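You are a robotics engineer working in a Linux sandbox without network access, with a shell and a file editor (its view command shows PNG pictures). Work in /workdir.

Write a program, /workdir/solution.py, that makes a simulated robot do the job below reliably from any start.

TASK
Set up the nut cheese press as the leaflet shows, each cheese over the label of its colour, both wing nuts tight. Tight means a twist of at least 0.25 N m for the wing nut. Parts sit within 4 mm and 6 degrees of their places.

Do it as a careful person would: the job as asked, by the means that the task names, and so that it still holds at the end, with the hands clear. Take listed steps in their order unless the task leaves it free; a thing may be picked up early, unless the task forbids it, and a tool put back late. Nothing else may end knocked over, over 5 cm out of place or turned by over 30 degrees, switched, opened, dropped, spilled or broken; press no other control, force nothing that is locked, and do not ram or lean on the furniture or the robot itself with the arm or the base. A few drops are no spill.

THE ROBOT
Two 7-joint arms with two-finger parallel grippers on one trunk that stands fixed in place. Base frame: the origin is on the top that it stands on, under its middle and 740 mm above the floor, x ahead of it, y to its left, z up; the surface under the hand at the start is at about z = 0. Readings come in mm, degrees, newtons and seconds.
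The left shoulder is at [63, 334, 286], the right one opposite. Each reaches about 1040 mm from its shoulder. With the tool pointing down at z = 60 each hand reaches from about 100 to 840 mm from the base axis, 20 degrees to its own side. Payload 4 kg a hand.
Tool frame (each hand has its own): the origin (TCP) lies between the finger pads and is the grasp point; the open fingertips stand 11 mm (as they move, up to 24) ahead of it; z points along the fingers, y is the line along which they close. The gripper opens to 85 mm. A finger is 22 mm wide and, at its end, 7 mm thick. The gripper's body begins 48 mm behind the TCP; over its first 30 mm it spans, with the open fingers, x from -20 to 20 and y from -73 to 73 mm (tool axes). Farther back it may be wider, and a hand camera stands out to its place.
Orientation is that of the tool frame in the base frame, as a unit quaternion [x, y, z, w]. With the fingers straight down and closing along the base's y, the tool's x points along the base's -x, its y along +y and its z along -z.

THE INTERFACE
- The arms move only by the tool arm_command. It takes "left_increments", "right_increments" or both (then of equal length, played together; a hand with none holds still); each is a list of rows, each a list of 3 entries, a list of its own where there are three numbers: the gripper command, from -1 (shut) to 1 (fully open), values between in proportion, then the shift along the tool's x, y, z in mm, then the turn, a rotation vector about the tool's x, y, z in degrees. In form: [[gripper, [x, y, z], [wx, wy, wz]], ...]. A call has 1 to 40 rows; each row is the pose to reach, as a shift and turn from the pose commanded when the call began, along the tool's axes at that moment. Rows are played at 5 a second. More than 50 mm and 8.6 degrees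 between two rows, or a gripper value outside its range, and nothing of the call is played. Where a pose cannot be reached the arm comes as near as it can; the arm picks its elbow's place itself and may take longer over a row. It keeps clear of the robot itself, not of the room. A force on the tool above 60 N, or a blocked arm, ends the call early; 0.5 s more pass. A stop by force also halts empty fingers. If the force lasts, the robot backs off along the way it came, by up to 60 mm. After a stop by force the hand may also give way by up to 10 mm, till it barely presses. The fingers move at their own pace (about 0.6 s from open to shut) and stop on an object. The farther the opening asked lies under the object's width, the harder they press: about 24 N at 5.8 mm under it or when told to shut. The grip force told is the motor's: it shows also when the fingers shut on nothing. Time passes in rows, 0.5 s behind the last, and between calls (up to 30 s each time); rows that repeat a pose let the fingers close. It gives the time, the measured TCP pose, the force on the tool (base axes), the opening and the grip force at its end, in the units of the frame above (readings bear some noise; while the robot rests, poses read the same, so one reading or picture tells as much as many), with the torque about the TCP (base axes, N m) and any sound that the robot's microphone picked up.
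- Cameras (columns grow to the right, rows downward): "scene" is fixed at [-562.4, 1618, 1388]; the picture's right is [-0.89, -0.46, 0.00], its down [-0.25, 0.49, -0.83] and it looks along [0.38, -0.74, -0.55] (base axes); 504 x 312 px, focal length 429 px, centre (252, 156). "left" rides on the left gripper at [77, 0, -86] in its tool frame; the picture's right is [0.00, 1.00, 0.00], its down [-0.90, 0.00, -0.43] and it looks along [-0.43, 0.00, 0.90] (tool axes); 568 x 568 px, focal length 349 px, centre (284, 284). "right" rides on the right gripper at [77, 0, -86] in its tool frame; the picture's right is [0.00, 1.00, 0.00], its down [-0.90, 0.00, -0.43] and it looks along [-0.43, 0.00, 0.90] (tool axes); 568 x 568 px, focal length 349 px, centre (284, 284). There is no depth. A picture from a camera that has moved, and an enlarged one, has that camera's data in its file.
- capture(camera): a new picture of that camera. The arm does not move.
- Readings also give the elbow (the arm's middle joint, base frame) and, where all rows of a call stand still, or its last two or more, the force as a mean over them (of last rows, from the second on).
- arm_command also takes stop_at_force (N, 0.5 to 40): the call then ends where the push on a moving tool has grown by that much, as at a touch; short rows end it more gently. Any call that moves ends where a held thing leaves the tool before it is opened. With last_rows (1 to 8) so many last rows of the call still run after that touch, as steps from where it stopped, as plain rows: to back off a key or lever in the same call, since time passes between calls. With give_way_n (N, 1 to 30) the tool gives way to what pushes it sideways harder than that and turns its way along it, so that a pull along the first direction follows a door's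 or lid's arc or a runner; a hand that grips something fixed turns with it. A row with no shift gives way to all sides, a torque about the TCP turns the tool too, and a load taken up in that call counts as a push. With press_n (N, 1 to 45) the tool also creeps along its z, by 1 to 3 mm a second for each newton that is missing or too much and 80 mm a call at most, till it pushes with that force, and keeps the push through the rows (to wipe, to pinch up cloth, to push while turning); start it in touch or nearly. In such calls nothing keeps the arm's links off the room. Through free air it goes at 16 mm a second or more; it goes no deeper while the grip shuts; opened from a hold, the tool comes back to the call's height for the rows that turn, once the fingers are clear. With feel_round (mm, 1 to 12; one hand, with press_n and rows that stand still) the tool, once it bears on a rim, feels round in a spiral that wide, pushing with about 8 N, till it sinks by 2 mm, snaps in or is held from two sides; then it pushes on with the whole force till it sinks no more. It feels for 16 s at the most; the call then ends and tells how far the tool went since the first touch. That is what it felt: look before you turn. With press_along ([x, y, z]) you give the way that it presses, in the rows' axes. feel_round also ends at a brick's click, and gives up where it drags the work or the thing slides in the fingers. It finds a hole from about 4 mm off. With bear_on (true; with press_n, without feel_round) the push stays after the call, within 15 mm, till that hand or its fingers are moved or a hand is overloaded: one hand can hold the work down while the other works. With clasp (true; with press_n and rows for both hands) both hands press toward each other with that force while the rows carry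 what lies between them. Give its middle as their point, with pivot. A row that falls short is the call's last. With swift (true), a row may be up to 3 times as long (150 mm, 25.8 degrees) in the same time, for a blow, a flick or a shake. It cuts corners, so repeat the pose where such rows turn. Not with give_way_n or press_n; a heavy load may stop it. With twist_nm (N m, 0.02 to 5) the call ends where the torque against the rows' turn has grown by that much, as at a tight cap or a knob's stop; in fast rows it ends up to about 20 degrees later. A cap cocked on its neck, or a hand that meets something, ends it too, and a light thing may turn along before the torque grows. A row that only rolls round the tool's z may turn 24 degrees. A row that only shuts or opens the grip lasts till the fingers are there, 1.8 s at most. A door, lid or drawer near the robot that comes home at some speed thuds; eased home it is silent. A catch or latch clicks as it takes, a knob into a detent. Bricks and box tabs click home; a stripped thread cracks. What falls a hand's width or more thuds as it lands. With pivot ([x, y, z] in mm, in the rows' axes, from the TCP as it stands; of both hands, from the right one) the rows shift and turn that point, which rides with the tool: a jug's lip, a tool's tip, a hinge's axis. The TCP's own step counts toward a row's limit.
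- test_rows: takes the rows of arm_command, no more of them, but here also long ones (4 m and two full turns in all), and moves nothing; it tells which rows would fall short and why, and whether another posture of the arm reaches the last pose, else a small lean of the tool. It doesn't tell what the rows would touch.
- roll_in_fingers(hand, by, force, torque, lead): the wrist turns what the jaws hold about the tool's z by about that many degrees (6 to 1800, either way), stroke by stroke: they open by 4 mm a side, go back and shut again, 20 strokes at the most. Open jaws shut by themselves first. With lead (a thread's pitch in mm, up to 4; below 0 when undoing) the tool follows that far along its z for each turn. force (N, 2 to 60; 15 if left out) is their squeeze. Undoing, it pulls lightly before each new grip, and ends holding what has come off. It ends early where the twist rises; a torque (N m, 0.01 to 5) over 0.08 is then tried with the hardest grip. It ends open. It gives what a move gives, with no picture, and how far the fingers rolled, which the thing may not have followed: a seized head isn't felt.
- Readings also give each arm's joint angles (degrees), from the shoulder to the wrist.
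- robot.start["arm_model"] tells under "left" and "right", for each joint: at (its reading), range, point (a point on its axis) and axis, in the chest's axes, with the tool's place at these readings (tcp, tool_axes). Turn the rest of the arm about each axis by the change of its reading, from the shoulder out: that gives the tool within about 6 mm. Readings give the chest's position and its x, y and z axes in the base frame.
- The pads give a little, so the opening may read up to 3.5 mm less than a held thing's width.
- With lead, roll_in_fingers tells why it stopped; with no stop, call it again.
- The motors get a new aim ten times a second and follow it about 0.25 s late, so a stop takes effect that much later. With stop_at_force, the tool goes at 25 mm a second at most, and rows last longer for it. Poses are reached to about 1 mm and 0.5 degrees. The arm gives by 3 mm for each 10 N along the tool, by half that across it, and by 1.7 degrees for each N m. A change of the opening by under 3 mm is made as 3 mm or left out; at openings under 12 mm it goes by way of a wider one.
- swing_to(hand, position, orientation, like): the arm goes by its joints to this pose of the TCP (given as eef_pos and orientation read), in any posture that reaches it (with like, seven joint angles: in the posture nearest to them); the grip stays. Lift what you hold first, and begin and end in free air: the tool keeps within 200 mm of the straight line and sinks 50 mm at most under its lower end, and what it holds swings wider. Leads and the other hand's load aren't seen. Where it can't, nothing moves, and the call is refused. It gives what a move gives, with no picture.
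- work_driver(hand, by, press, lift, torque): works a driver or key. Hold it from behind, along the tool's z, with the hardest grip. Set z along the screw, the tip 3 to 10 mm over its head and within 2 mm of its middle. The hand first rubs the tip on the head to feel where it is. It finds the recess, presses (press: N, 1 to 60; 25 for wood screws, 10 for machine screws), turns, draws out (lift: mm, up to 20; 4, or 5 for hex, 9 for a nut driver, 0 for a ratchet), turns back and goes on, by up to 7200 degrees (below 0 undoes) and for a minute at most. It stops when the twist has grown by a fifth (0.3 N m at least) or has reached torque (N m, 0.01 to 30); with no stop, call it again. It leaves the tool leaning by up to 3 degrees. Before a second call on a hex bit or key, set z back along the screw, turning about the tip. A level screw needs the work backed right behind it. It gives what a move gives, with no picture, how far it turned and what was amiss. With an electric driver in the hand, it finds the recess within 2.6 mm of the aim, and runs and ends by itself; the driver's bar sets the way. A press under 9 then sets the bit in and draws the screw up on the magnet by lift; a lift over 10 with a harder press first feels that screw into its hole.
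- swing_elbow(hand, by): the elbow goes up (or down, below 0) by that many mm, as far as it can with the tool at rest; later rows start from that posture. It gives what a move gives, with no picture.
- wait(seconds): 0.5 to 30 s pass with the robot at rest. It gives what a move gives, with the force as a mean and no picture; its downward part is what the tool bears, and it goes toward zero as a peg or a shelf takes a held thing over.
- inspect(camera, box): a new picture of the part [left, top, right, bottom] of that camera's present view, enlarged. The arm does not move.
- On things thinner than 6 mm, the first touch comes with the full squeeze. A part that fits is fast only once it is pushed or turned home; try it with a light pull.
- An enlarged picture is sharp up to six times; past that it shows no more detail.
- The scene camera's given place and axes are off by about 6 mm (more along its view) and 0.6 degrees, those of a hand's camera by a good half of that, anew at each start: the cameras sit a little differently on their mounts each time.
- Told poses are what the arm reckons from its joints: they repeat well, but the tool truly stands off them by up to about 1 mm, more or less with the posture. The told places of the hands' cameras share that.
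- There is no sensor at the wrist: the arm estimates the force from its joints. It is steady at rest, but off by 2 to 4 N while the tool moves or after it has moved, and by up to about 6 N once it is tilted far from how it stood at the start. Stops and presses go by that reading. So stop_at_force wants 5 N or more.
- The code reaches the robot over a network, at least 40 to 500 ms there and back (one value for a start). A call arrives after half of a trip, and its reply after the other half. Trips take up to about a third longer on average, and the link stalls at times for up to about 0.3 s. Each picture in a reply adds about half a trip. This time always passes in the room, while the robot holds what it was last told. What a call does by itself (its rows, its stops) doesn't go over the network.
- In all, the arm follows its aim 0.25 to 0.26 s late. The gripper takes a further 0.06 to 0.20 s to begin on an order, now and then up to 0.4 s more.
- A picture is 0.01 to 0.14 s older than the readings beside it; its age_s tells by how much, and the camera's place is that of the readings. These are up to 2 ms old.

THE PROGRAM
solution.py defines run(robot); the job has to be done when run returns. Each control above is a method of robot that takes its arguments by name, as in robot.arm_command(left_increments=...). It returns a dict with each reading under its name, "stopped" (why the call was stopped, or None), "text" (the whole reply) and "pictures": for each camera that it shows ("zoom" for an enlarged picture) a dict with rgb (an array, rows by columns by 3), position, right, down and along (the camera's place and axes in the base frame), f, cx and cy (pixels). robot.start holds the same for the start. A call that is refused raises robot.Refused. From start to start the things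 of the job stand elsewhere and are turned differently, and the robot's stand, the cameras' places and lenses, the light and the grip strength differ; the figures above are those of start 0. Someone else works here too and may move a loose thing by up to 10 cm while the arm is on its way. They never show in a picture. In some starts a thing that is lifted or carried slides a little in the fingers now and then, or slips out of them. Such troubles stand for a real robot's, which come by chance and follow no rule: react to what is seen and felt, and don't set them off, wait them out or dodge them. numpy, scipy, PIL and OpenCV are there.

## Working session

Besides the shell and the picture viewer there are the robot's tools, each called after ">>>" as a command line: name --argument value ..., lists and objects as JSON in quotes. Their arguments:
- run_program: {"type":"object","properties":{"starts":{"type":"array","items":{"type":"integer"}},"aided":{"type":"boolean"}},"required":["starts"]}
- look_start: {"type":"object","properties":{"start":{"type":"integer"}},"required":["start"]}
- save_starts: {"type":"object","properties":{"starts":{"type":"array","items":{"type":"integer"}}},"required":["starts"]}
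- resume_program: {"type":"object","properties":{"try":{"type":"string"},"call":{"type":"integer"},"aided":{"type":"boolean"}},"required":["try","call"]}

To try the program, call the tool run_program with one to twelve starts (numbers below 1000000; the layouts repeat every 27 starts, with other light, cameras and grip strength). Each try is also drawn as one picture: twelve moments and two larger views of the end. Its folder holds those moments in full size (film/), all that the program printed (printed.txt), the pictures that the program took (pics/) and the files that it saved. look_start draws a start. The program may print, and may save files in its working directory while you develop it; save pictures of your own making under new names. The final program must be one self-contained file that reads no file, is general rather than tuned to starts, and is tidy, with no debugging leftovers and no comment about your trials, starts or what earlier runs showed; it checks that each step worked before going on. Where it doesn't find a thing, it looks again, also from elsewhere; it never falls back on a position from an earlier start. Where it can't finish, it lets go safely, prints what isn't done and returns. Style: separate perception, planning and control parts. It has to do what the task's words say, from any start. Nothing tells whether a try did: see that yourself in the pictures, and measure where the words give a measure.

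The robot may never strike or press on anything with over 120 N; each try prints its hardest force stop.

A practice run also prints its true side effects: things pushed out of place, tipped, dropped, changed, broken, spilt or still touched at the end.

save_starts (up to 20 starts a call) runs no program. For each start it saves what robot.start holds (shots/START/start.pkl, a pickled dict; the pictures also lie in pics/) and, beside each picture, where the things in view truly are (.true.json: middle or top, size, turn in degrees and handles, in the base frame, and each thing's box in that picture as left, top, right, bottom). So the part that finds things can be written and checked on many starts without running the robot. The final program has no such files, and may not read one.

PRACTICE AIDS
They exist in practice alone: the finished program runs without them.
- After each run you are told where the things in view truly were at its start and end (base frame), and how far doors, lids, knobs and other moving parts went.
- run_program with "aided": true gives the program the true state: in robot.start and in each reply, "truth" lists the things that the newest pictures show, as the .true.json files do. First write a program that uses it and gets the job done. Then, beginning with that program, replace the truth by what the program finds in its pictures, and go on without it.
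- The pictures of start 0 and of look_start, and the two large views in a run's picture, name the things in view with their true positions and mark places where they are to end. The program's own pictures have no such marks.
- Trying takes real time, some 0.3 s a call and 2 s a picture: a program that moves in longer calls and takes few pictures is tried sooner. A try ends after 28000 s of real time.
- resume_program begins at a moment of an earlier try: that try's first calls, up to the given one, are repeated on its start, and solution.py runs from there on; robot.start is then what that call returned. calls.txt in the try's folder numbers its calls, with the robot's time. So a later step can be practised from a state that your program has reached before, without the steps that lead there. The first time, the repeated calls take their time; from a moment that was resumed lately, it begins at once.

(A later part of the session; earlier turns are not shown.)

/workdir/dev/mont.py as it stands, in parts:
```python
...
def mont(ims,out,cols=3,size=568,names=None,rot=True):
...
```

View /workdir/pics/a.png

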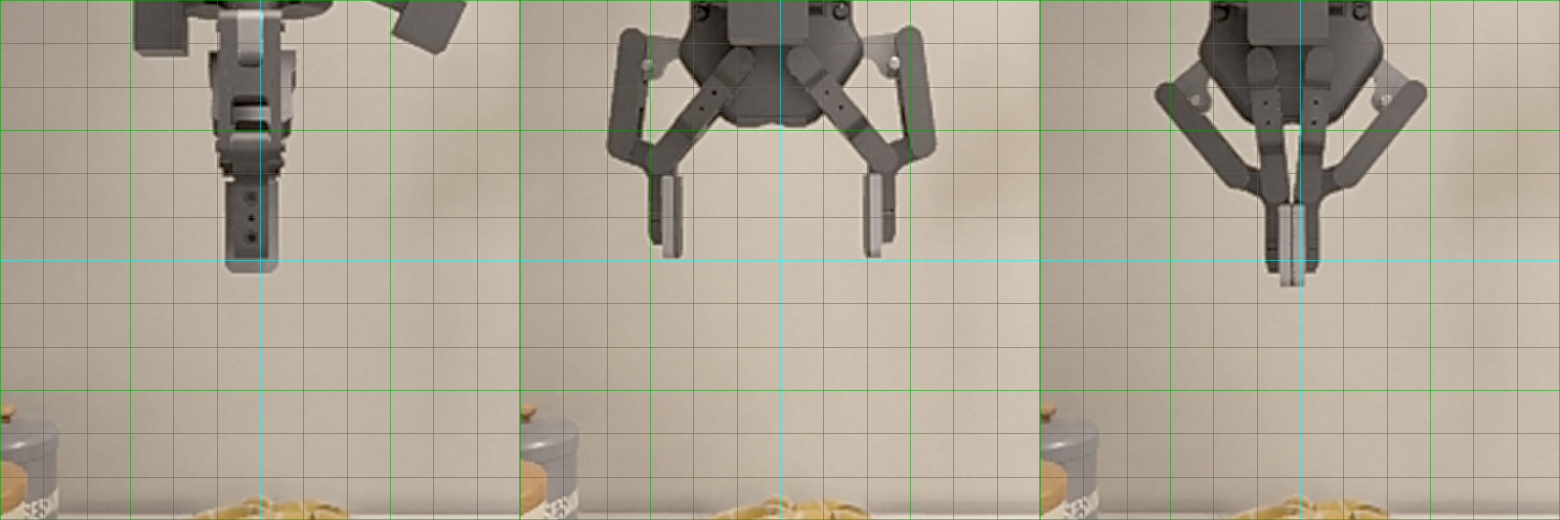

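View /workdir/pics/b.png

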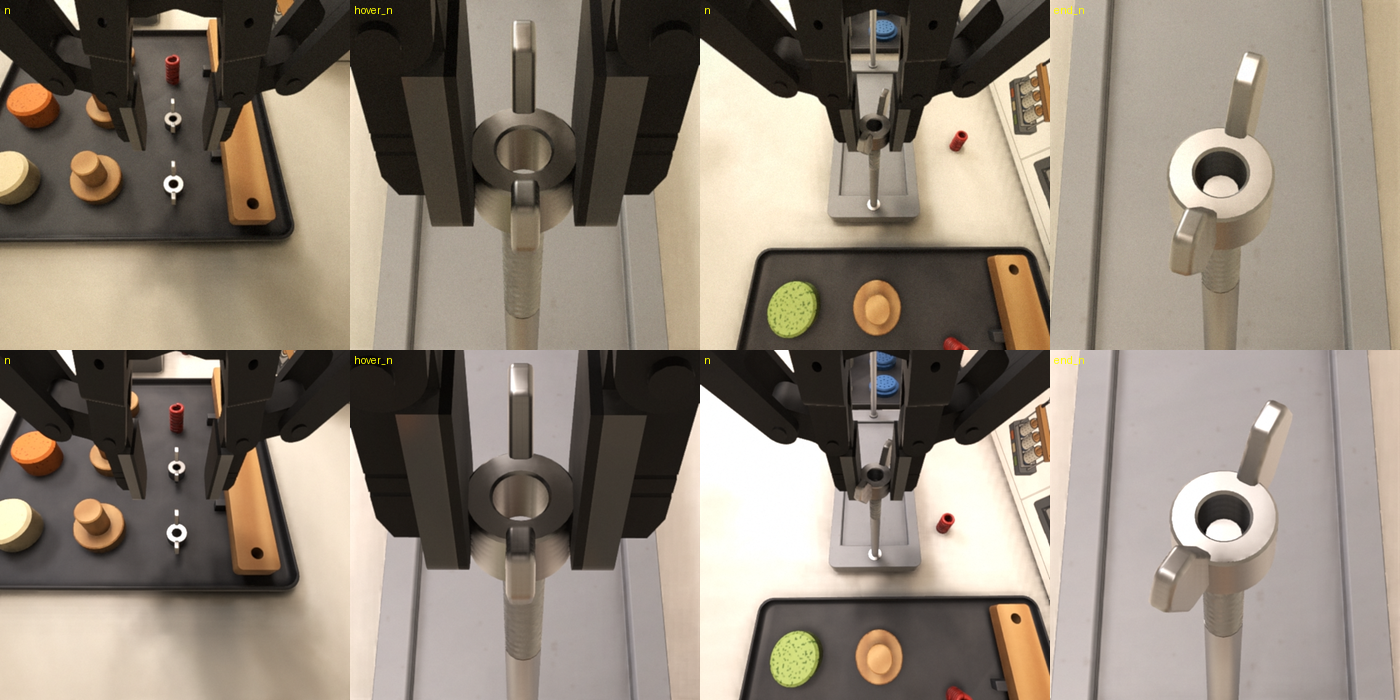

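```bash
cd /workdir && ls -la . dev runs shots | head -120 && cat dev/base.py
```

```text
.:
total 36
drwxr-xr-x  7 agent agent 4096 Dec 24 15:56 .
drwxr-xr-x 22 root  root  4096 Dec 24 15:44 ..
drwxr-xr-x  2 agent agent 4096 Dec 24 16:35 dev
drwxr-xr-x  2 agent agent 4096 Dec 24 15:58 pics
drwxr-xr-x  8 agent agent 4096 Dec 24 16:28 runs
drwxr-xr-x 42 agent agent 4096 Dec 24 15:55 shots
-rw-r--r--  1 agent agent 4522 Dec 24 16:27 solution.py
drwxr-xr-x  3 agent agent 4096 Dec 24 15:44 start0

dev:
total 32
drwxr-xr-x 2 agent agent 4096 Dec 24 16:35 .
drwxr-xr-x 7 agent agent 4096 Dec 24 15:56 ..
-rw-r--r-- 1 agent agent 3083 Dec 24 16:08 base.py
-rw-r--r-- 1 agent agent 2169 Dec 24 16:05 meas.py
-rw-r--r-- 1 agent agent 2384 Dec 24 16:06 meas2.py
-rw-r--r-- 1 agent agent  793 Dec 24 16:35 meas3.py
-rw-r--r-- 1 agent agent  579 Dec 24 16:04 mont.py
-rw-r--r-- 1 agent agent 2595 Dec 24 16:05 survey.py

runs:
total 32
drwxr-xr-x 8 agent agent 4096 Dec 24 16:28 .
drwxr-xr-x 7 agent agent 4096 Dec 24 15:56 ..
drwxr-xr-x 3 agent agent 4096 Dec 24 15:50 002_start1
drwxr-xr-x 4 agent agent 4096 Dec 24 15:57 004_start1
drwxr-xr-x 4 agent agent 4096 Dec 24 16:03 005_start15
drwxr-xr-x 4 agent agent 4096 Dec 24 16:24 006_start15
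drwxr-xr-x 4 agent agent 4096 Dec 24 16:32 007_start14
drwxr-xr-x 4 agent agent 4096 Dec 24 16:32 007_start15

shots:
total 168
drwxr-xr-x 42 agent agent 4096 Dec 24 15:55 .
drwxr-xr-x  7 agent agent 4096 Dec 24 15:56 ..
drwxr-xr-x  3 agent agent 4096 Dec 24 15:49 0
drwxr-xr-x  3 agent agent 4096 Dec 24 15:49 1
drwxr-xr-x  3 agent agent 4096 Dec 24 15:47 10
drwxr-xr-x  3 agent agent 4096 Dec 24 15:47 11
drwxr-xr-x  3 agent agent 4096 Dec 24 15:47 12
drwxr-xr-x  3 agent agent 4096 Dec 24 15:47 13
drwxr-xr-x  3 agent agent 4096 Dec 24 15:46 14
drwxr-xr-x  3 agent agent 4096 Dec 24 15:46 15
drwxr-xr-x  3 agent agent 4096 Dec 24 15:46 16
drwxr-xr-x  3 agent agent 4096 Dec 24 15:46 17
drwxr-xr-x  3 agent agent 4096 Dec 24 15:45 18
drwxr-xr-x  3 agent agent 4096 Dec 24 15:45 19
drwxr-xr-x  3 agent agent 4096 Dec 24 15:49 2
drwxr-xr-x  3 agent agent 4096 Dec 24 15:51 20
drwxr-xr-x  3 agent agent 4096 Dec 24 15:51 21
drwxr-xr-x  3 agent agent 4096 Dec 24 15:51 22
drwxr-xr-x  3 agent agent 4096 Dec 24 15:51 23
drwxr-xr-x  3 agent agent 4096 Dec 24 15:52 24
drwxr-xr-x  3 agent agent 4096 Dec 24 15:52 25
drwxr-xr-x  3 agent agent 4096 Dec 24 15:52 26
drwxr-xr-x  3 agent agent 4096 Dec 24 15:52 27
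drwxr-xr-x  3 agent agent 4096 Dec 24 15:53 28
drwxr-xr-x  3 agent agent 4096 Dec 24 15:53 29
drwxr-xr-x  3 agent agent 4096 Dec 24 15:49 3
drwxr-xr-x  3 agent agent 4096 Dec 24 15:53 30
drwxr-xr-x  3 agent agent 4096 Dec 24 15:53 31
drwxr-xr-x  3 agent agent 4096 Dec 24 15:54 32
drwxr-xr-x  3 agent agent 4096 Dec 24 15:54 33
drwxr-xr-x  3 agent agent 4096 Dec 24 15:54 34
drwxr-xr-x  3 agent agent 4096 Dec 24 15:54 35
drwxr-xr-x  3 agent agent 4096 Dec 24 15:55 36
drwxr-xr-x  3 agent agent 4096 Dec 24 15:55 37
drwxr-xr-x  3 agent agent 4096 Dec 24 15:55 38
drwxr-xr-x  3 agent agent 4096 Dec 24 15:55 39
drwxr-xr-x  3 agent agent 4096 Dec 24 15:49 4
drwxr-xr-x  3 agent agent 4096 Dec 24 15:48 5
drwxr-xr-x  3 agent agent 4096 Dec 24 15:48 6
drwxr-xr-x  3 agent agent 4096 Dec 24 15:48 7
drwxr-xr-x  3 agent agent 4096 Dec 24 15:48 8
drwxr-xr-x  3 agent agent 4096 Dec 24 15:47 9
import numpy as np, pickle
from scipy.spatial.transform import Rotation as Rot
DOWN = Rot.from_quat([0,1,0,0])
def down(yaw=0, pitch=0, roll=0):
    return Rot.from_euler('z',yaw,degrees=True)*Rot.from_euler('y',pitch,degrees=True)*Rot.from_euler('x',roll,degrees=True)*DOWN
def tip(w): return 11+np.sqrt(57.15**2-(w/2-5)**2)-43.1
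class Arm:
    def __init__(s, robot, side):
        s.r=robot; s.side=side; s.sync(robot.start); s.w=robot.start[side+'_grip_width']
        if robot.start[side+'_gripper_force']>3: s.w=0
    def sync(s, rep):
        s.p=np.array(rep[s.side+'_eef_pos'],float); s.R=Rot.from_quat(rep[s.side+'_orientation']); s.last=rep
        s.width=rep[s.side+'_grip_width']; s.gf=rep[s.side+'_gripper_force']; s.F=np.array(rep[s.side+'_force']); s.T=np.array(rep[s.side+'_ft_torque'])
        s.q=rep[s.side+'_joint angles']
    def g(s): return float(np.clip(s.w/42.5-1,-1,1))
    def send(s,rows,tag='',**kw):
        rep=s.r.arm_command(**{s.side+'_increments':rows},**kw); s.sync(rep)
        e=(s.R*DOWN.inv()).as_euler('xyz',degrees=True)
        print(f"{rep['time_s']:.1f} {s.side[0]} {tag} p={s.p} e={e.round(1)} w={s.width} gf={s.gf} F={s.F} T={s.T} q={np.round(s.q).astype(int).tolist()} {rep['stopped'] or ''}")
        extra=[l for l in rep['text'].split('\n') if not l.startswith(('time','left','right','chest'))]
        if extra: print('    ',extra)
        return rep
    def go(s,p,R=None,w=None,step=40,hold=1,tag='go',**kw):
        R=s.R if R is None else R
        if w is not None: s.w=w
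        d=s.R.inv().apply(np.array(p,float)-s.p); v=(s.R.inv()*R).as_rotvec(degrees=True)
        n=int(max(1,np.ceil(np.linalg.norm(d)/step),np.ceil(np.linalg.norm(v)/8)))
        rows=[[s.g(),list(map(float,d*k/n)),list(map(float,v*k/n))] for k in range(1,n+1)]
        return s.send(rows+[rows[-1]]*hold,tag,**kw)
    def at(s,p,R=None,w=None,step=40):
        R=s.R if R is None else R
        s.go(p,R,w,step)
        for i in range(3):
            if np.linalg.norm(s.p-p)<.25 and (s.R.inv()*R).magnitude()<.0035: break
            s.go(p,R,tag='fix')
    def grip(s,w,n=3):
        s.w=w; return s.send([[s.g(),[0,0,0],[0,0,0]]]*n,'grip')
    def up(s,z,step=30): return s.go([s.p[0],s.p[1],z],step=step,tag='up')
CAM=np.array([77.,0,-86]); LOOK=np.array([-0.429,0,0.9033])
def aim(target, dist, R):
    return np.array(target,float)-R.apply(CAM+LOOK*dist)
def proj(pic,P):
    d=np.array(P,float)-pic['position']; z=d@pic['along']
    return np.stack([pic['cx']+pic['f']*(d@pic['right'])/z, pic['cy']+pic['f']*(d@pic['down'])/z],-1)
LOG=[]
def snap(robot,arm,name,zooms=()):
    r=robot.capture(camera=arm.side); pic=r['pictures'][arm.side]
    LOG.append((name,pic,arm.last))
    for nm,P,rad in zooms:
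        u=proj(pic,P); h=max(48,pic['f']*rad/((np.array(P)-pic['position'])@pic['along']))
        u=np.clip(u,h,568-h)
        z=robot.inspect(camera=arm.side,box=[int(u[0]-h),int(u[1]-h),int(u[0]-h)+int(2*h),int(u[1]-h)+int(2*h)])
        LOG.append((name+'_'+nm,z['pictures']['zoom'],arm.last))
    pickle.dump(LOG,open('log.pkl','wb'))
```

```bash
cd /workdir && cat dev/survey.py dev/mont.py; cat solution.py | sed -n '/def run/,$p'; cat shots/15/pics/000_scene.true.json | head -c 5000
```

```text
import pickle, numpy as np, cv2, sys
from scipy.spatial.transform import Rotation as Rot
from scipy.optimize import least_squares
L=pickle.load(open('runs/005_start15/log.pkl','rb')); D={l[0]:l[1] for l in L}
def cam(p,d):
    R=np.stack([p['right'],p['down'],p['along']],1); U,_,V=np.linalg.svd(R); R=U@V
    return p['position']+R@d[:3], R@Rot.from_rotvec(np.radians(d[3:6])).as_matrix()
def proj(p,d,P):
    c,R=cam(p,d); q=(P-c)@R; f=p['f']*(1+(d[6] if len(d)>6 else 0)/100)
    return np.stack([p['cx']+f*q[...,0]/q[...,2],p['cy']+f*q[...,1]/q[...,2]],-1)
def ray(p,d,u):
    c,R=cam(p,d); f=p['f']*(1+(d[6] if len(d)>6 else 0)/100)
    v=np.stack([(u[...,0]-p['cx'])/f,(u[...,1]-p['cy'])/f,np.ones(u.shape[:-1])],-1)@R.T
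    return c,v/np.linalg.norm(v,axis=-1,keepdims=True)
def back(p,d,u,z):
    c,v=ray(p,d,np.array(u,float)); return c+v*((z-c[2])/v[...,2])[...,None]
def ortho(p,d,cx,cy,z,half,n=700):
    g=(np.arange(n)+.5)/n*2*half-half
    P=np.stack(np.broadcast_arrays(cx-g[:,None],cy-g[None,:],z),-1)
    u=proj(p,d,P).astype(np.float32)-.5
    return cv2.remap(p['rgb'],u[...,0],u[...,1],cv2.INTER_CUBIC)
if __name__=='__main__':
  sift=cv2.SIFT_create(3000,contrastThreshold=0.015)
  for names in (['slab0','slab1','slab2','slab3','slab4','slab5','pan0','pan1','plate0','plate1','mould0','mould1'],['tray0','tray1','tray2','nut0','nut1','cheese0','cheese1']):
    F={}
    for n in names:
        k,de=sift.detectAndCompute(cv2.cvtColor(D[n]['rgb'],cv2.COLOR_RGB2GRAY),None); F[n]=(np.array([x.pt for x in k])+.25,de)
    M=[]
    def err(a,b,ua,ub,d):
        c1,v1=ray(D[a],d,ua); c2,v2=ray(D[b],d,ub); n=np.cross(v1,v2); nn=np.linalg.norm(n,axis=1)
        t1=np.einsum('ij,ij->i',np.cross(c2-c1,v2),n)/nn**2; t2=np.einsum('ij,ij->i',np.cross(c2-c1,v1),n)/nn**2
        return (n@(c2-c1))/nn/np.hypot(t1,t2)*349, c1+v1*t1[:,None]
    for i,a in enumerate(names):
        for b in names[i+1:]:
            m=[x for x,y in cv2.BFMatcher().knnMatch(F[a][1],F[b][1],k=2) if x.distance<.75*y.distance]
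            if not m: continue
            ua=F[a][0][[x.queryIdx for x in m]]; ub=F[b][0][[x.trainIdx for x in m]]
            e,P=err(a,b,ua,ub,np.zeros(6)); ok=(abs(e)<8)&(P[:,2]>-15)&(P[:,2]<200)&(np.linalg.norm(ua-ub,axis=1)>4)
            if ok.sum()>3: M.append((a,b,ua[ok],ub[ok]))
    for k in (6,7):
        f=lambda d:np.concatenate([err(*m,d)[0] for m in M])
        r=least_squares(f,np.zeros(k),loss='cauchy',f_scale=2); r=least_squares(f,r.x,loss='cauchy',f_scale=.4)
        print(r.x.round(2),len(r.fun),np.median(abs(r.fun)),np.median(abs(f(np.zeros(6)))))
import pickle,sys
from PIL import Image, ImageDraw
def mont(ims,out,cols=3,size=568,names=None,rot=True):
    rows=(len(ims)+cols-1)//cols
    W=Image.new('RGB',(cols*size,rows*size))
    for i,a in enumerate(ims):
        im=a if isinstance(a,Image.Image) else Image.fromarray(a)
        if rot: im=im.rotate(180)
        if im.size[0]!=size: im=im.resize((size,int(size*im.size[1]/im.size[0])),Image.LANCZOS)
        im=im.copy()
        if names: ImageDraw.Draw(im).text((4,4),str(names[i]),fill=(255,255,0))
        W.paste(im,((i%cols)*size,(i//cols)*size))
    W.save(out)
def run(robot):
    L=Arm(robot,'left'); R=Arm(robot,'right')
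    def nuts():
        r=robot.capture(camera='right'); LOG.append(('n',r['pictures']['right'],R.last)); print('   truth',[(t['name'],t['centre'],t['yaw'],t['tilt'],t['size']) for t in r['truth'] if 'wing' in t['name']])
    L.up(260); L.go([400,200,260],down(45))
    R.go([348,-320,200],down(90),w=40); R.go([348,-320,52])
    for w in (30,21.5,30,20.8,30,20,30,19,30,17,0,40): R.grip(w,2)
    R.up(110); R.go([418,-412,110],w=34); nuts(); R.go([418,-412,31.2],step=25); R.grip(0,2); nuts()
    R.up(200); R.go([345,-136,200],down(90)); R.at([345,-136,188]); snap(robot,R,'hover',[('n',[345,-136,165],30)])
    R.go([345,-136,178],step=2,stop_at_force=6,tag='touch')
    z=[0,0,0]
    R.send([[-1,z,z]]*3,'press',press_n=5)
    R.send([[-1,z,[0,0,-8*k]] for k in range(1,4)],'back',press_n=5)
    R.send([[-1,z,[0,0,24*k]] for k in range(1,2)],'fwd')
    R.send([[-1,z,[0,0,-22.5*k]] for k in range(1,9)],'rev',press_n=5)
    R.send([[-1,z,[0,0,22.5*k]] for k in range(1,9)],'fwd',press_n=5,twist_nm=.4)
    nuts()
    o=52/42.5-1
    for i in range(4):
        rows=[[o,z,z]]+[[o,z,[0,0,-22.5*k]] for k in range(1,9)]+[[o,[0,0,.6],[0,0,-180]],[-1,[0,0,.6],[0,0,-180]]]
        R.send(rows,'regrip')
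        R.send([[-1,z,[0,0,22.5*k]] for k in range(1,9)],'fwd',twist_nm=.4)
        if i%2: nuts()
    R.grip(52,1); R.up(220); snap(robot,R,'end',[('n',[345,-136,160],30)])
{"time_s": 0.0, "things": [{"name": "press slab", "centre": [345.0, -20.0, 78.0], "size": [260.0, 104.0, 156.0], "yaw": -90.0, "tilt": 0, "foot_top_z": [0.0, 156.0], "box": [187, 95, 287, 150]}, {"name": "drip pan", "centre": [455.0, 280.0, 13.0], "size": [206.0, 76.0, 18.0], "yaw": -90.0, "tilt": 0, "foot_top_z": [4.0, 22.0], "box": [105, 54, 179, 85]}, {"name": "drain plate", "centre": [365.0, 365.0, 11.0], "size": [54.0, 54.0, 14.0], "yaw": -90.0, "tilt": 0, "foot_top_z": [4.0, 18.0], "box": [102, 80, 114, 100]}, {"name": "cheese mould", "centre": [278.0, 365.0, 28.0], "size": [54.0, 51.0, 48.0], "yaw": -90.0, "tilt": 0, "foot_top_z": [4.0, 52.0], "box": [94, 111, 106, 130]}, {"name": "paprika nut cheese", "centre": [270.0, -320.0, 16.0], "size": [44.0, 44.0, 24.0], "yaw": -90.0, "tilt": 0, "foot_top_z": [4.0, 28.0], "box": [332, 162, 350, 179]}, {"name": "press plunger", "centre": [348.0, -235.0, 24.0], "size": [45.0, 45.0, 40.0], "yaw": -90.0, "tilt": 0, "foot_top_z": [4.0, 44.0], "box": [306, 128, 323, 145]}, {"name": "drain plate", "centre": [365.0, 280.0, 11.0], "size": [54.0, 54.0, 14.0], "yaw": -90.0, "tilt": 0, "foot_top_z": [4.0, 18.0], "box": [123, 86, 143, 105]}, {"name": "cheese mould", "centre": [278.0, 280.0, 28.0], "size": [54.0, 51.0, 48.0], "yaw": -90.0, "tilt": 0, "foot_top_z": [4.0, 52.0], "box": [111, 112, 136, 135]}, {"name": "plain nut cheese", "centre": [270.0, -405.0, 16.0], "size": [44.0, 44.0, 24.0], "yaw": -90.0, "tilt": 0, "foot_top_z": [4.0, 28.0], "box": [363, 168, 382, 185]}, {"name": "press plunger", "centre": [348.0, -320.0, 24.0], "size": [45.0, 45.0, 40.0], "yaw":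 -90.0, "tilt": 0, "foot_top_z": [4.0, 44.0], "box": [337, 134, 354, 151]}, {"name": "drain plate", "centre": [365.0, 195.0, 11.0], "size": [54.0, 54.0, 14.0], "yaw": -90.0, "tilt": 0, "foot_top_z": [4.0, 18.0], "box": [153, 92, 173, 111]}, {"name": "cheese mould", "centre": [278.0, 195.0, 28.0], "size": [54.0, 51.0, 48.0], "yaw": -90.0, "tilt": 0, "foot_top_z": [4.0, 52.0], "box": [142, 118, 166, 141]}, {"name": "herb nut cheese", "centre": [270.0, -235.0, 16.0], "size": [44.0, 44.0, 24.0], "yaw": -90.0, "tilt": 0, "foot_top_z": [4.0, 28.0], "box": [301, 155, 318, 173]}, {"name": "press plunger", "centre": [348.0, -405.0, 24.0], "size": [45.0, 45.0, 40.0], "yaw": -90.0, "tilt": 0, "foot_top_z": [4.0, 44.0], "box": [367, 140, 385, 157]}, {"name": "press bar", "centre": [480.0, -320.0, 24.0], "size": [258.0, 32.0, 16.0], "yaw": -90.0, "tilt": 0, "foot_top_z": [16.0, 32.0], "box": [307, 81, 402, 110]}, {"name": "press spring", "centre": [433.0, -93.0, 15.0], "size": [17.0, 17.0, 30.0], "yaw": 101.0, "tilt": 0, "foot_top_z": [0.0, 30.0], "box": [267, 93, 273, 101]}]}
```

```bash
cd /workdir && python3 -c "
import pickle,sys
sys.path.insert(0,'dev')
from mont import mont
L=pickle.load(open('runs/005_start15/log.pkl','rb'))
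print([l[0] for l in L])
D={l[0]:l[1] for l in L}
n=[l[0] for l in L if '_' not in l[0]]
print(n)
mont([D[k]['rgb'] for k in n[:12]],'/tmp/a.png',4,480,n[:12])
mont([D[k]['rgb'] for k in n[12:24]],'/tmp/b.png',4,480,n[12:24])
L=pickle.load(open('runs/006_start15/log.pkl','rb'))
print([l[0] for l in L])
"; ls start0/pics pics runs/006_start15
```

```text
['slab0', 'slab0_rodL', 'slab0_rodR', 'slab0_footL', 'slab0_footR', 'slab1', 'slab1_rodL', 'slab1_rodR', 'slab1_footL', 'slab1_footR', 'slab2', 'slab3', 'slab4', 'slab5', 'pan0', 'pan0_a', 'pan0_b', 'pan1', 'pan1_a', 'pan1_b', 'plate0', 'plate0_a', 'plate1', 'plate1_a', 'plate1_m', 'mould0', 'mould0_a', 'mould1', 'mould1_a', 'tray0', 'tray1', 'tray2', 'nut0', 'nut0_n', 'nut0_s', 'nut0_h', 'nut1', 'nut1_n', 'nut1_s', 'nut1_p', 'nut1_h', 'cheese0', 'cheese0_c', 'cheese0_p', 'cheese1', 'cheese1_c', 'cheese1_p', 'hand0', 'hand1', 'hand2', 'hand3']
['slab0', 'slab1', 'slab2', 'slab3', 'slab4', 'slab5', 'pan0', 'pan1', 'plate0', 'plate1', 'mould0', 'mould1', 'tray0', 'tray1', 'tray2', 'nut0', 'nut1', 'cheese0', 'cheese1', 'hand0', 'hand1', 'hand2', 'hand3']
['pan0g', 'pan0h', 'plate0g', 'plate0h', 'plates', 'mould0g', 'mould0h', 'moulds', 'cheese0g', 'cheese0h', 'cheeses', 'plunger0g', 'plunger0h', 'plungers', 'bar0g', 'bar0h', 'spring0g', 'spring0h', 'end']
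pics:
a.png
b.png
c.png
m_left.png
m_right.png

runs/006_start15:
calls.txt
film
film.png
log.pkl
pics
printed.txt
solution.py

start0/pics:
000_left.json
000_left.png
000_right.json
000_right.png
000_scene.json
000_scene.png
```

View /tmp/a.png

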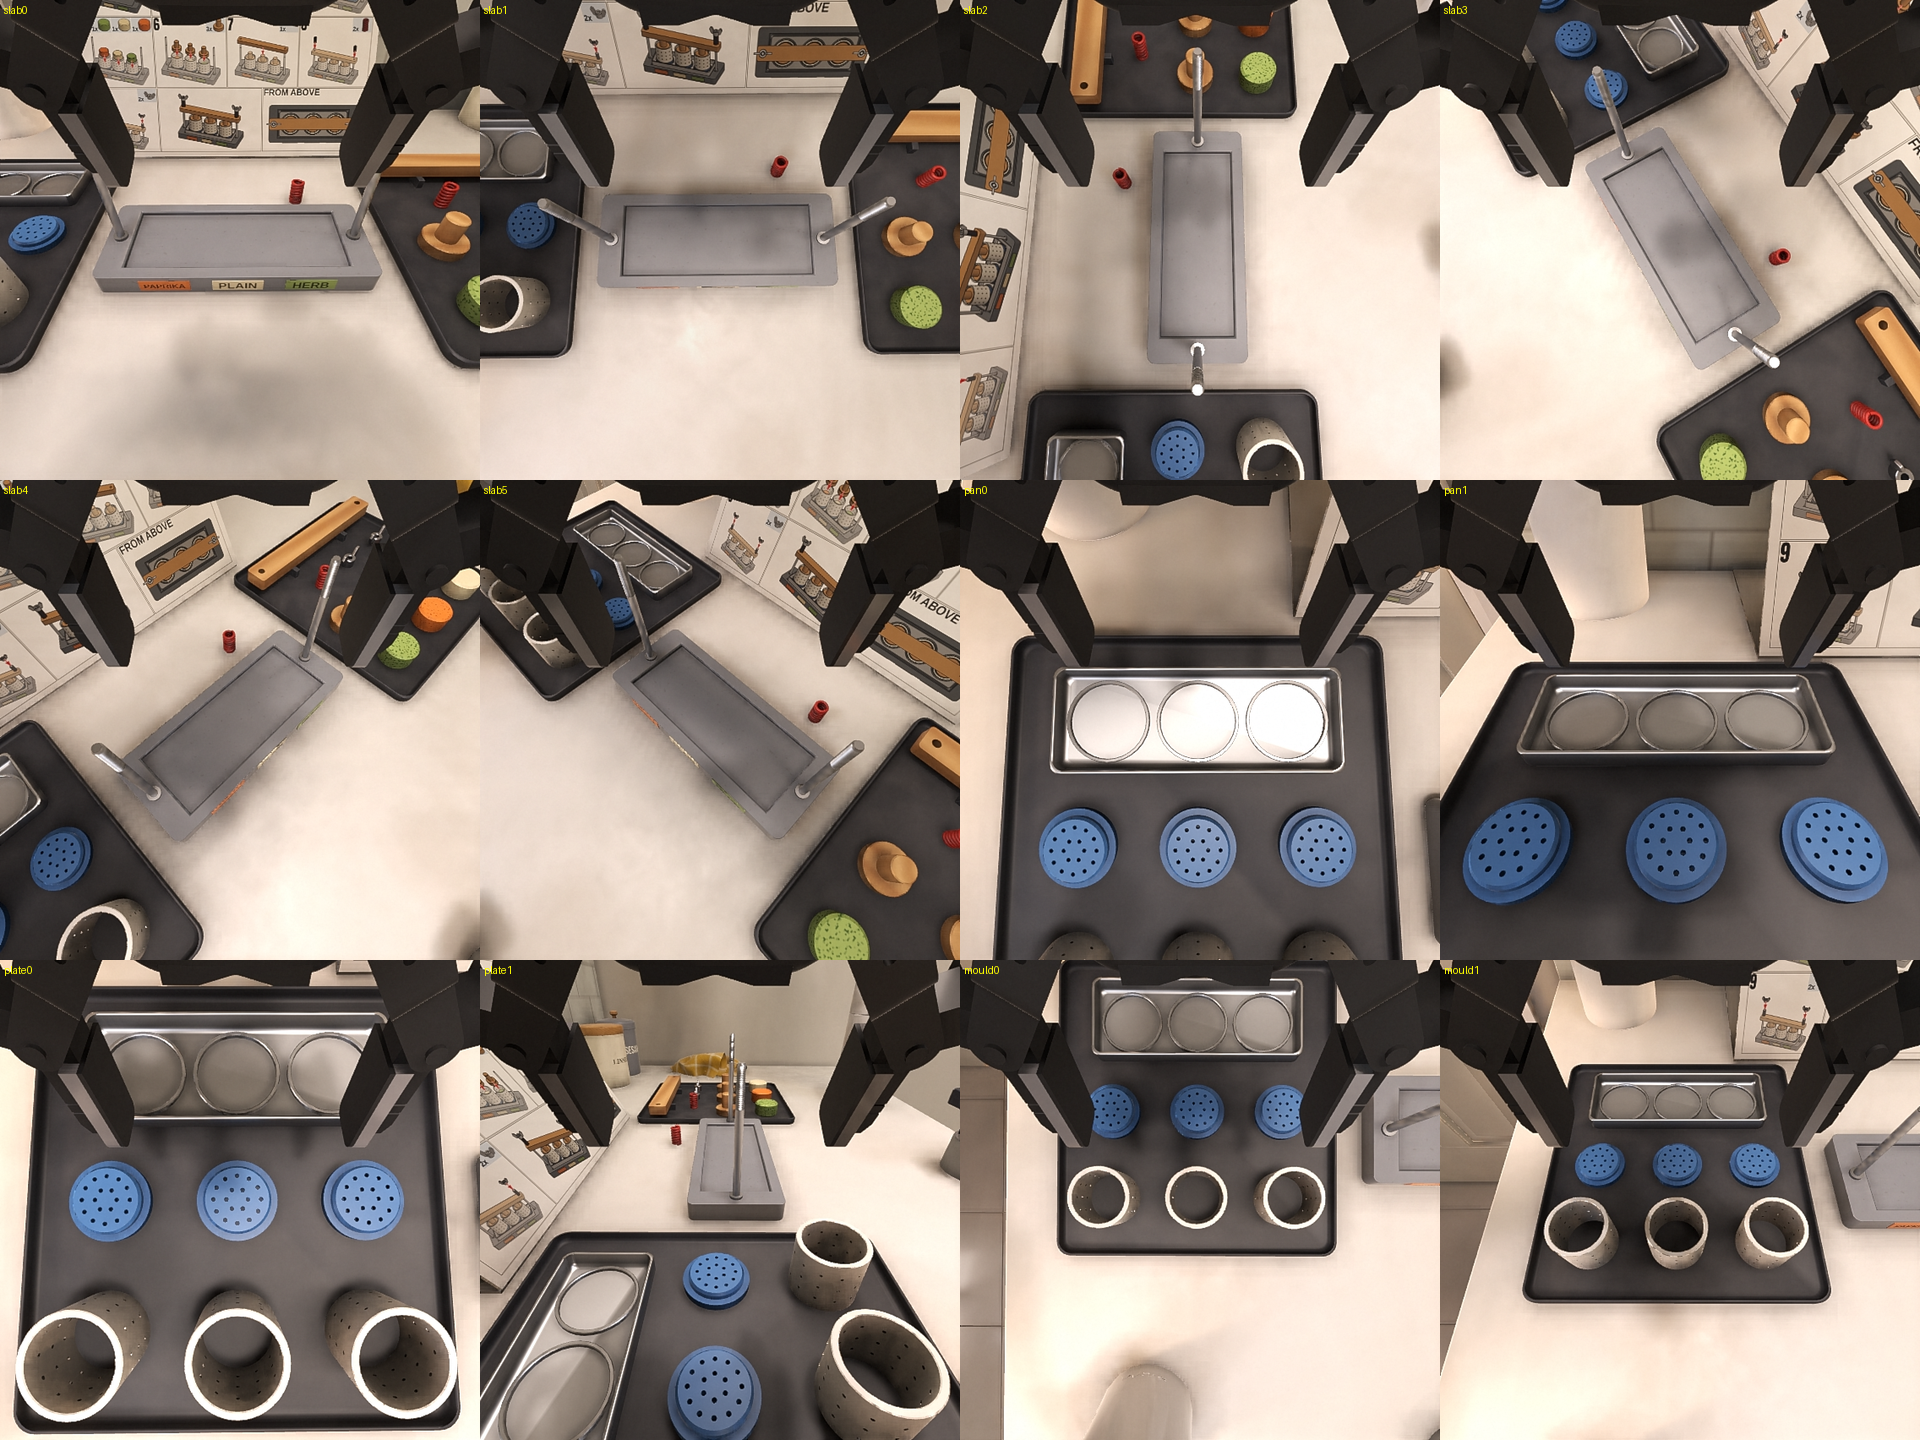

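View /tmp/b.png

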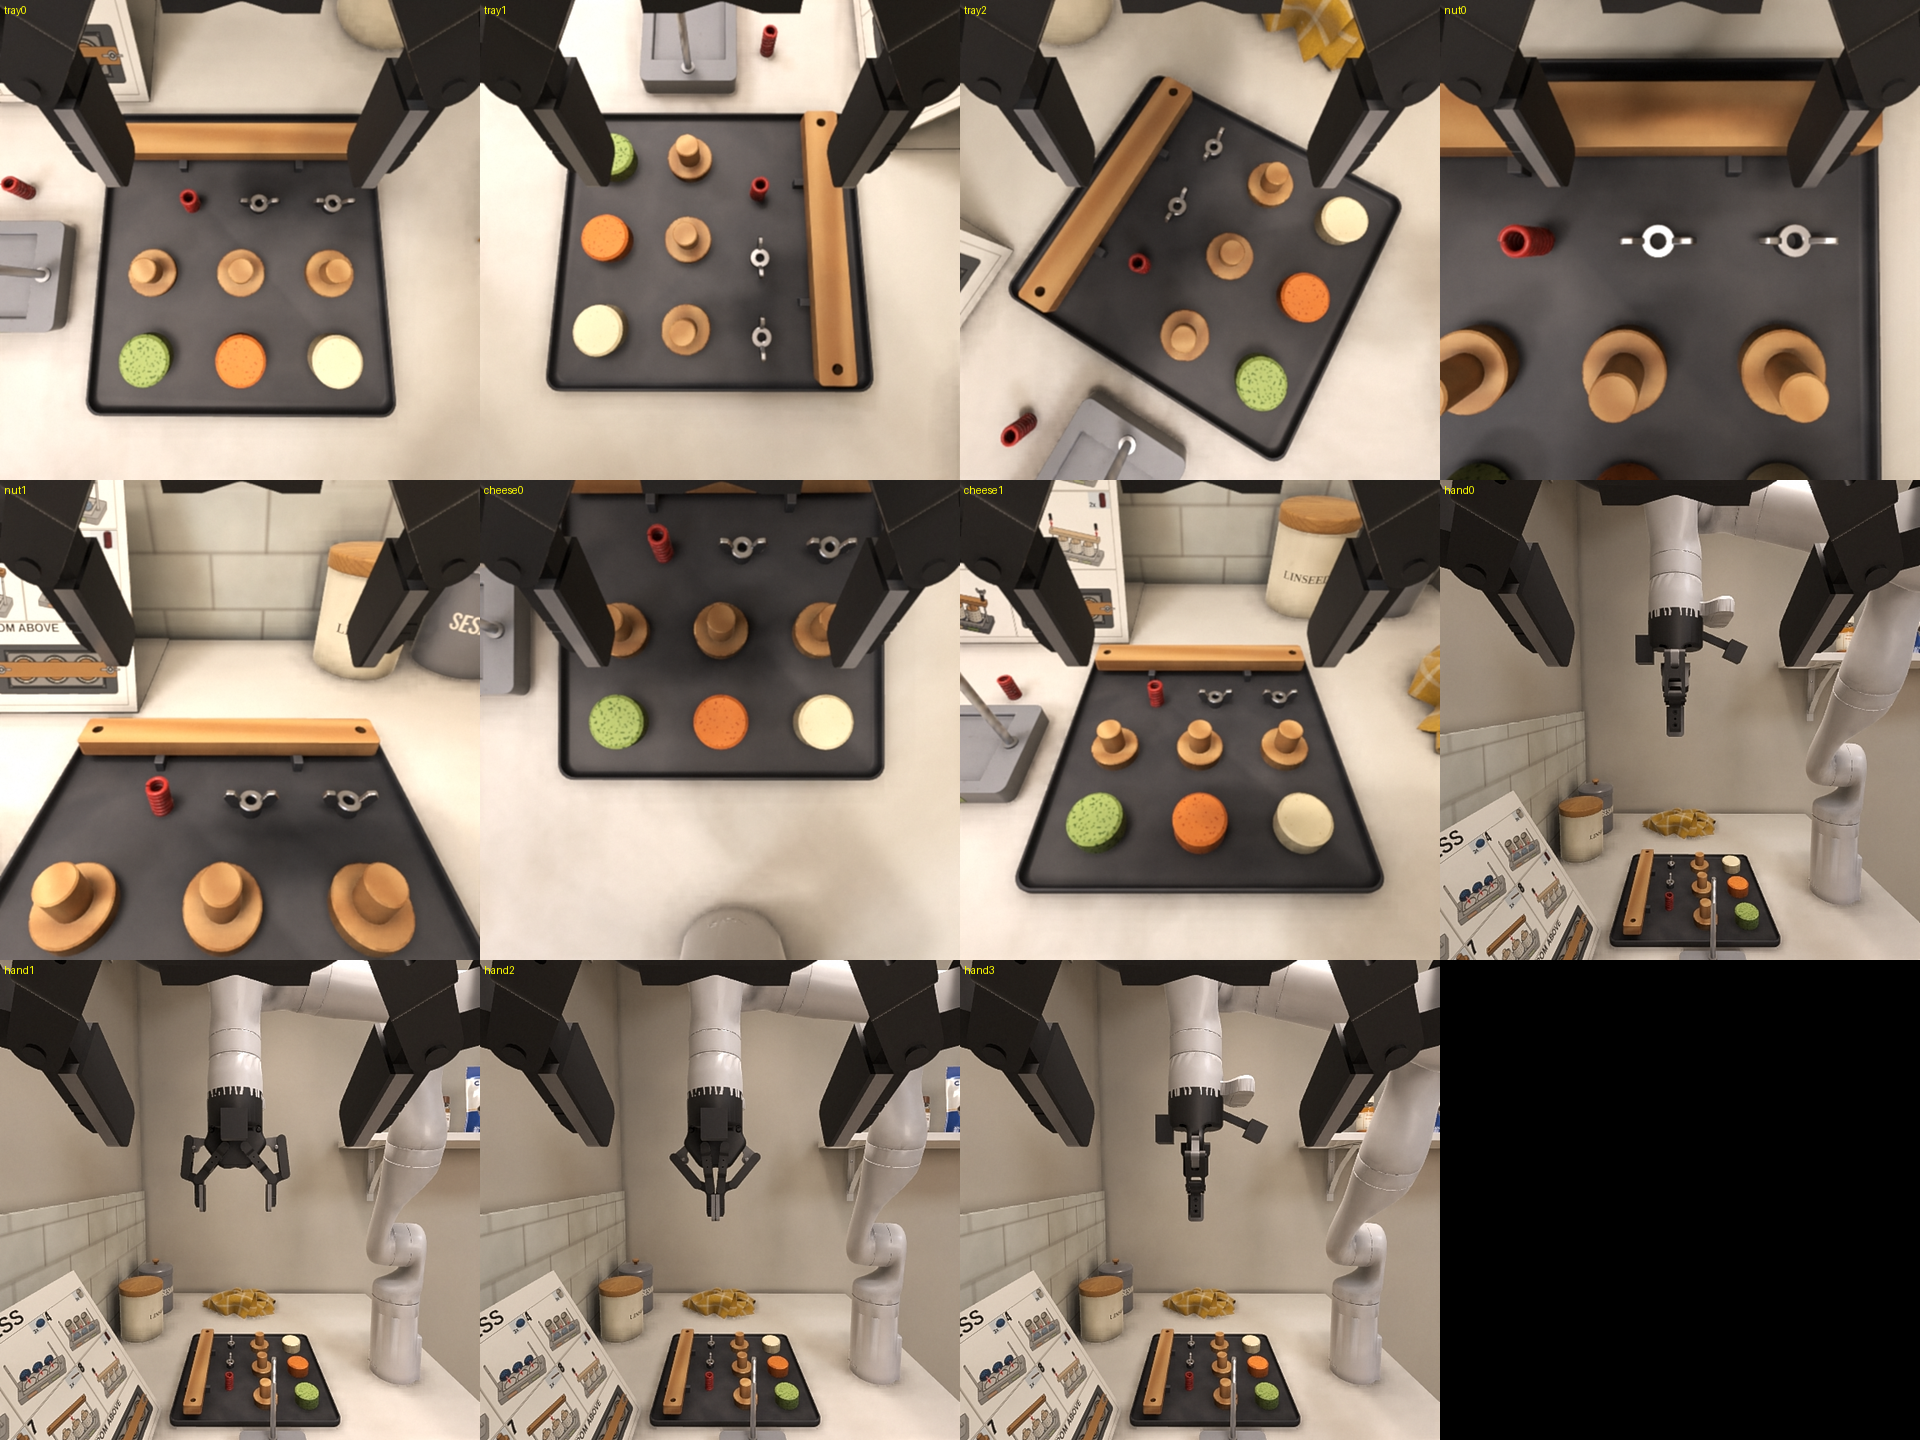

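```bash
cd /workdir && python3 -c "
import pickle,sys
sys.path.insert(0,'dev')
from mont import mont
L=pickle.load(open('runs/006_start15/log.pkl','rb'))
D={l[0]:l[1] for l in L}
n=['pan0g','pan0h','plate0g','plate0h','plates','mould0g','cheese0g','cheese0h','plunger0g','plunger0h','bar0h','spring0h']
mont([D[k]['rgb'] for k in n],'/tmp/a.png',4,480,n)
for l in L: print(l[0], [l[2][k] for k in l[2] if k.endswith('eef_pos')])
"; ls runs/006_start15/pics | head; cat runs/006_start15/calls.txt | head -20
```

```text
pan0g [[455.2, 291.6, 27.5], [454.7, -599.4, 282.9]]
pan0h [[344.7, -8.4, 48.9], [454.6, -599.7, 282.9]]
plate0g [[365.6, 195.2, 35.0], [454.6, -599.7, 282.9]]
plate0h [[345.3, -86.2, 64.9], [454.6, -599.7, 282.9]]
plates [[345.6, 46.0, 200.3], [454.6, -599.6, 282.9]]
mould0g [[278.2, 195.0, 50.4], [454.6, -599.7, 282.9]]
mould0h [[345.3, -85.7, 85.8], [454.6, -599.7, 282.9]]
moulds [[344.7, 45.4, 199.6], [454.6, -599.6, 282.8]]
cheese0g [[349.7, 329.6, 280.2], [269.7, -235.3, 37.6]]
cheese0h [[349.8, 329.5, 280.2], [344.8, -85.0, 116.9]]
cheeses [[349.7, 329.5, 280.2], [344.5, 46.2, 199.9]]
plunger0g [[349.7, 329.5, 280.2], [348.2, -234.1, 52.1]]
plunger0h [[349.7, 329.5, 280.2], [345.1, -85.6, 128.0]]
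plungers [[349.7, 329.6, 280.2], [343.2, 45.7, 230.4]]
bar0g [[349.8, 329.5, 280.2], [479.7, -320.9, 43.3]]
bar0h [[349.8, 329.5, 280.2], [345.0, -19.7, 188.3]]
spring0g [[349.7, 329.5, 280.2], [417.9, -269.9, 44.0]]
spring0h [[349.7, 329.6, 280.2], [345.8, -136.2, 199.5]]
end [[349.8, 329.5, 280.2], [345.8, 97.2, 230.1]]
000_left.json
000_left.png
000_right.json
000_right.png
000_scene.json
000_scene.png
016_left.json
016_left.png
025_left.json
025_left.png
1 1.1 s arm_command
2 3.4 s arm_command
3 5.6 s arm_command
4 7.4 s arm_command
5 8.7 s arm_command
6 10.0 s arm_command
7 11.2 s arm_command
8 12.9 s arm_command
9 14.1 s arm_command
10 15.3 s arm_command
11 16.5 s arm_command
12 18.4 s arm_command
13 18.7 s capture
14 21.1 s arm_command
15 23.8 s arm_command
16 26.2 s arm_command
17 27.4 s arm_command
18 28.6 s arm_command
19 29.9 s arm_command
20 30.2 s capture
```

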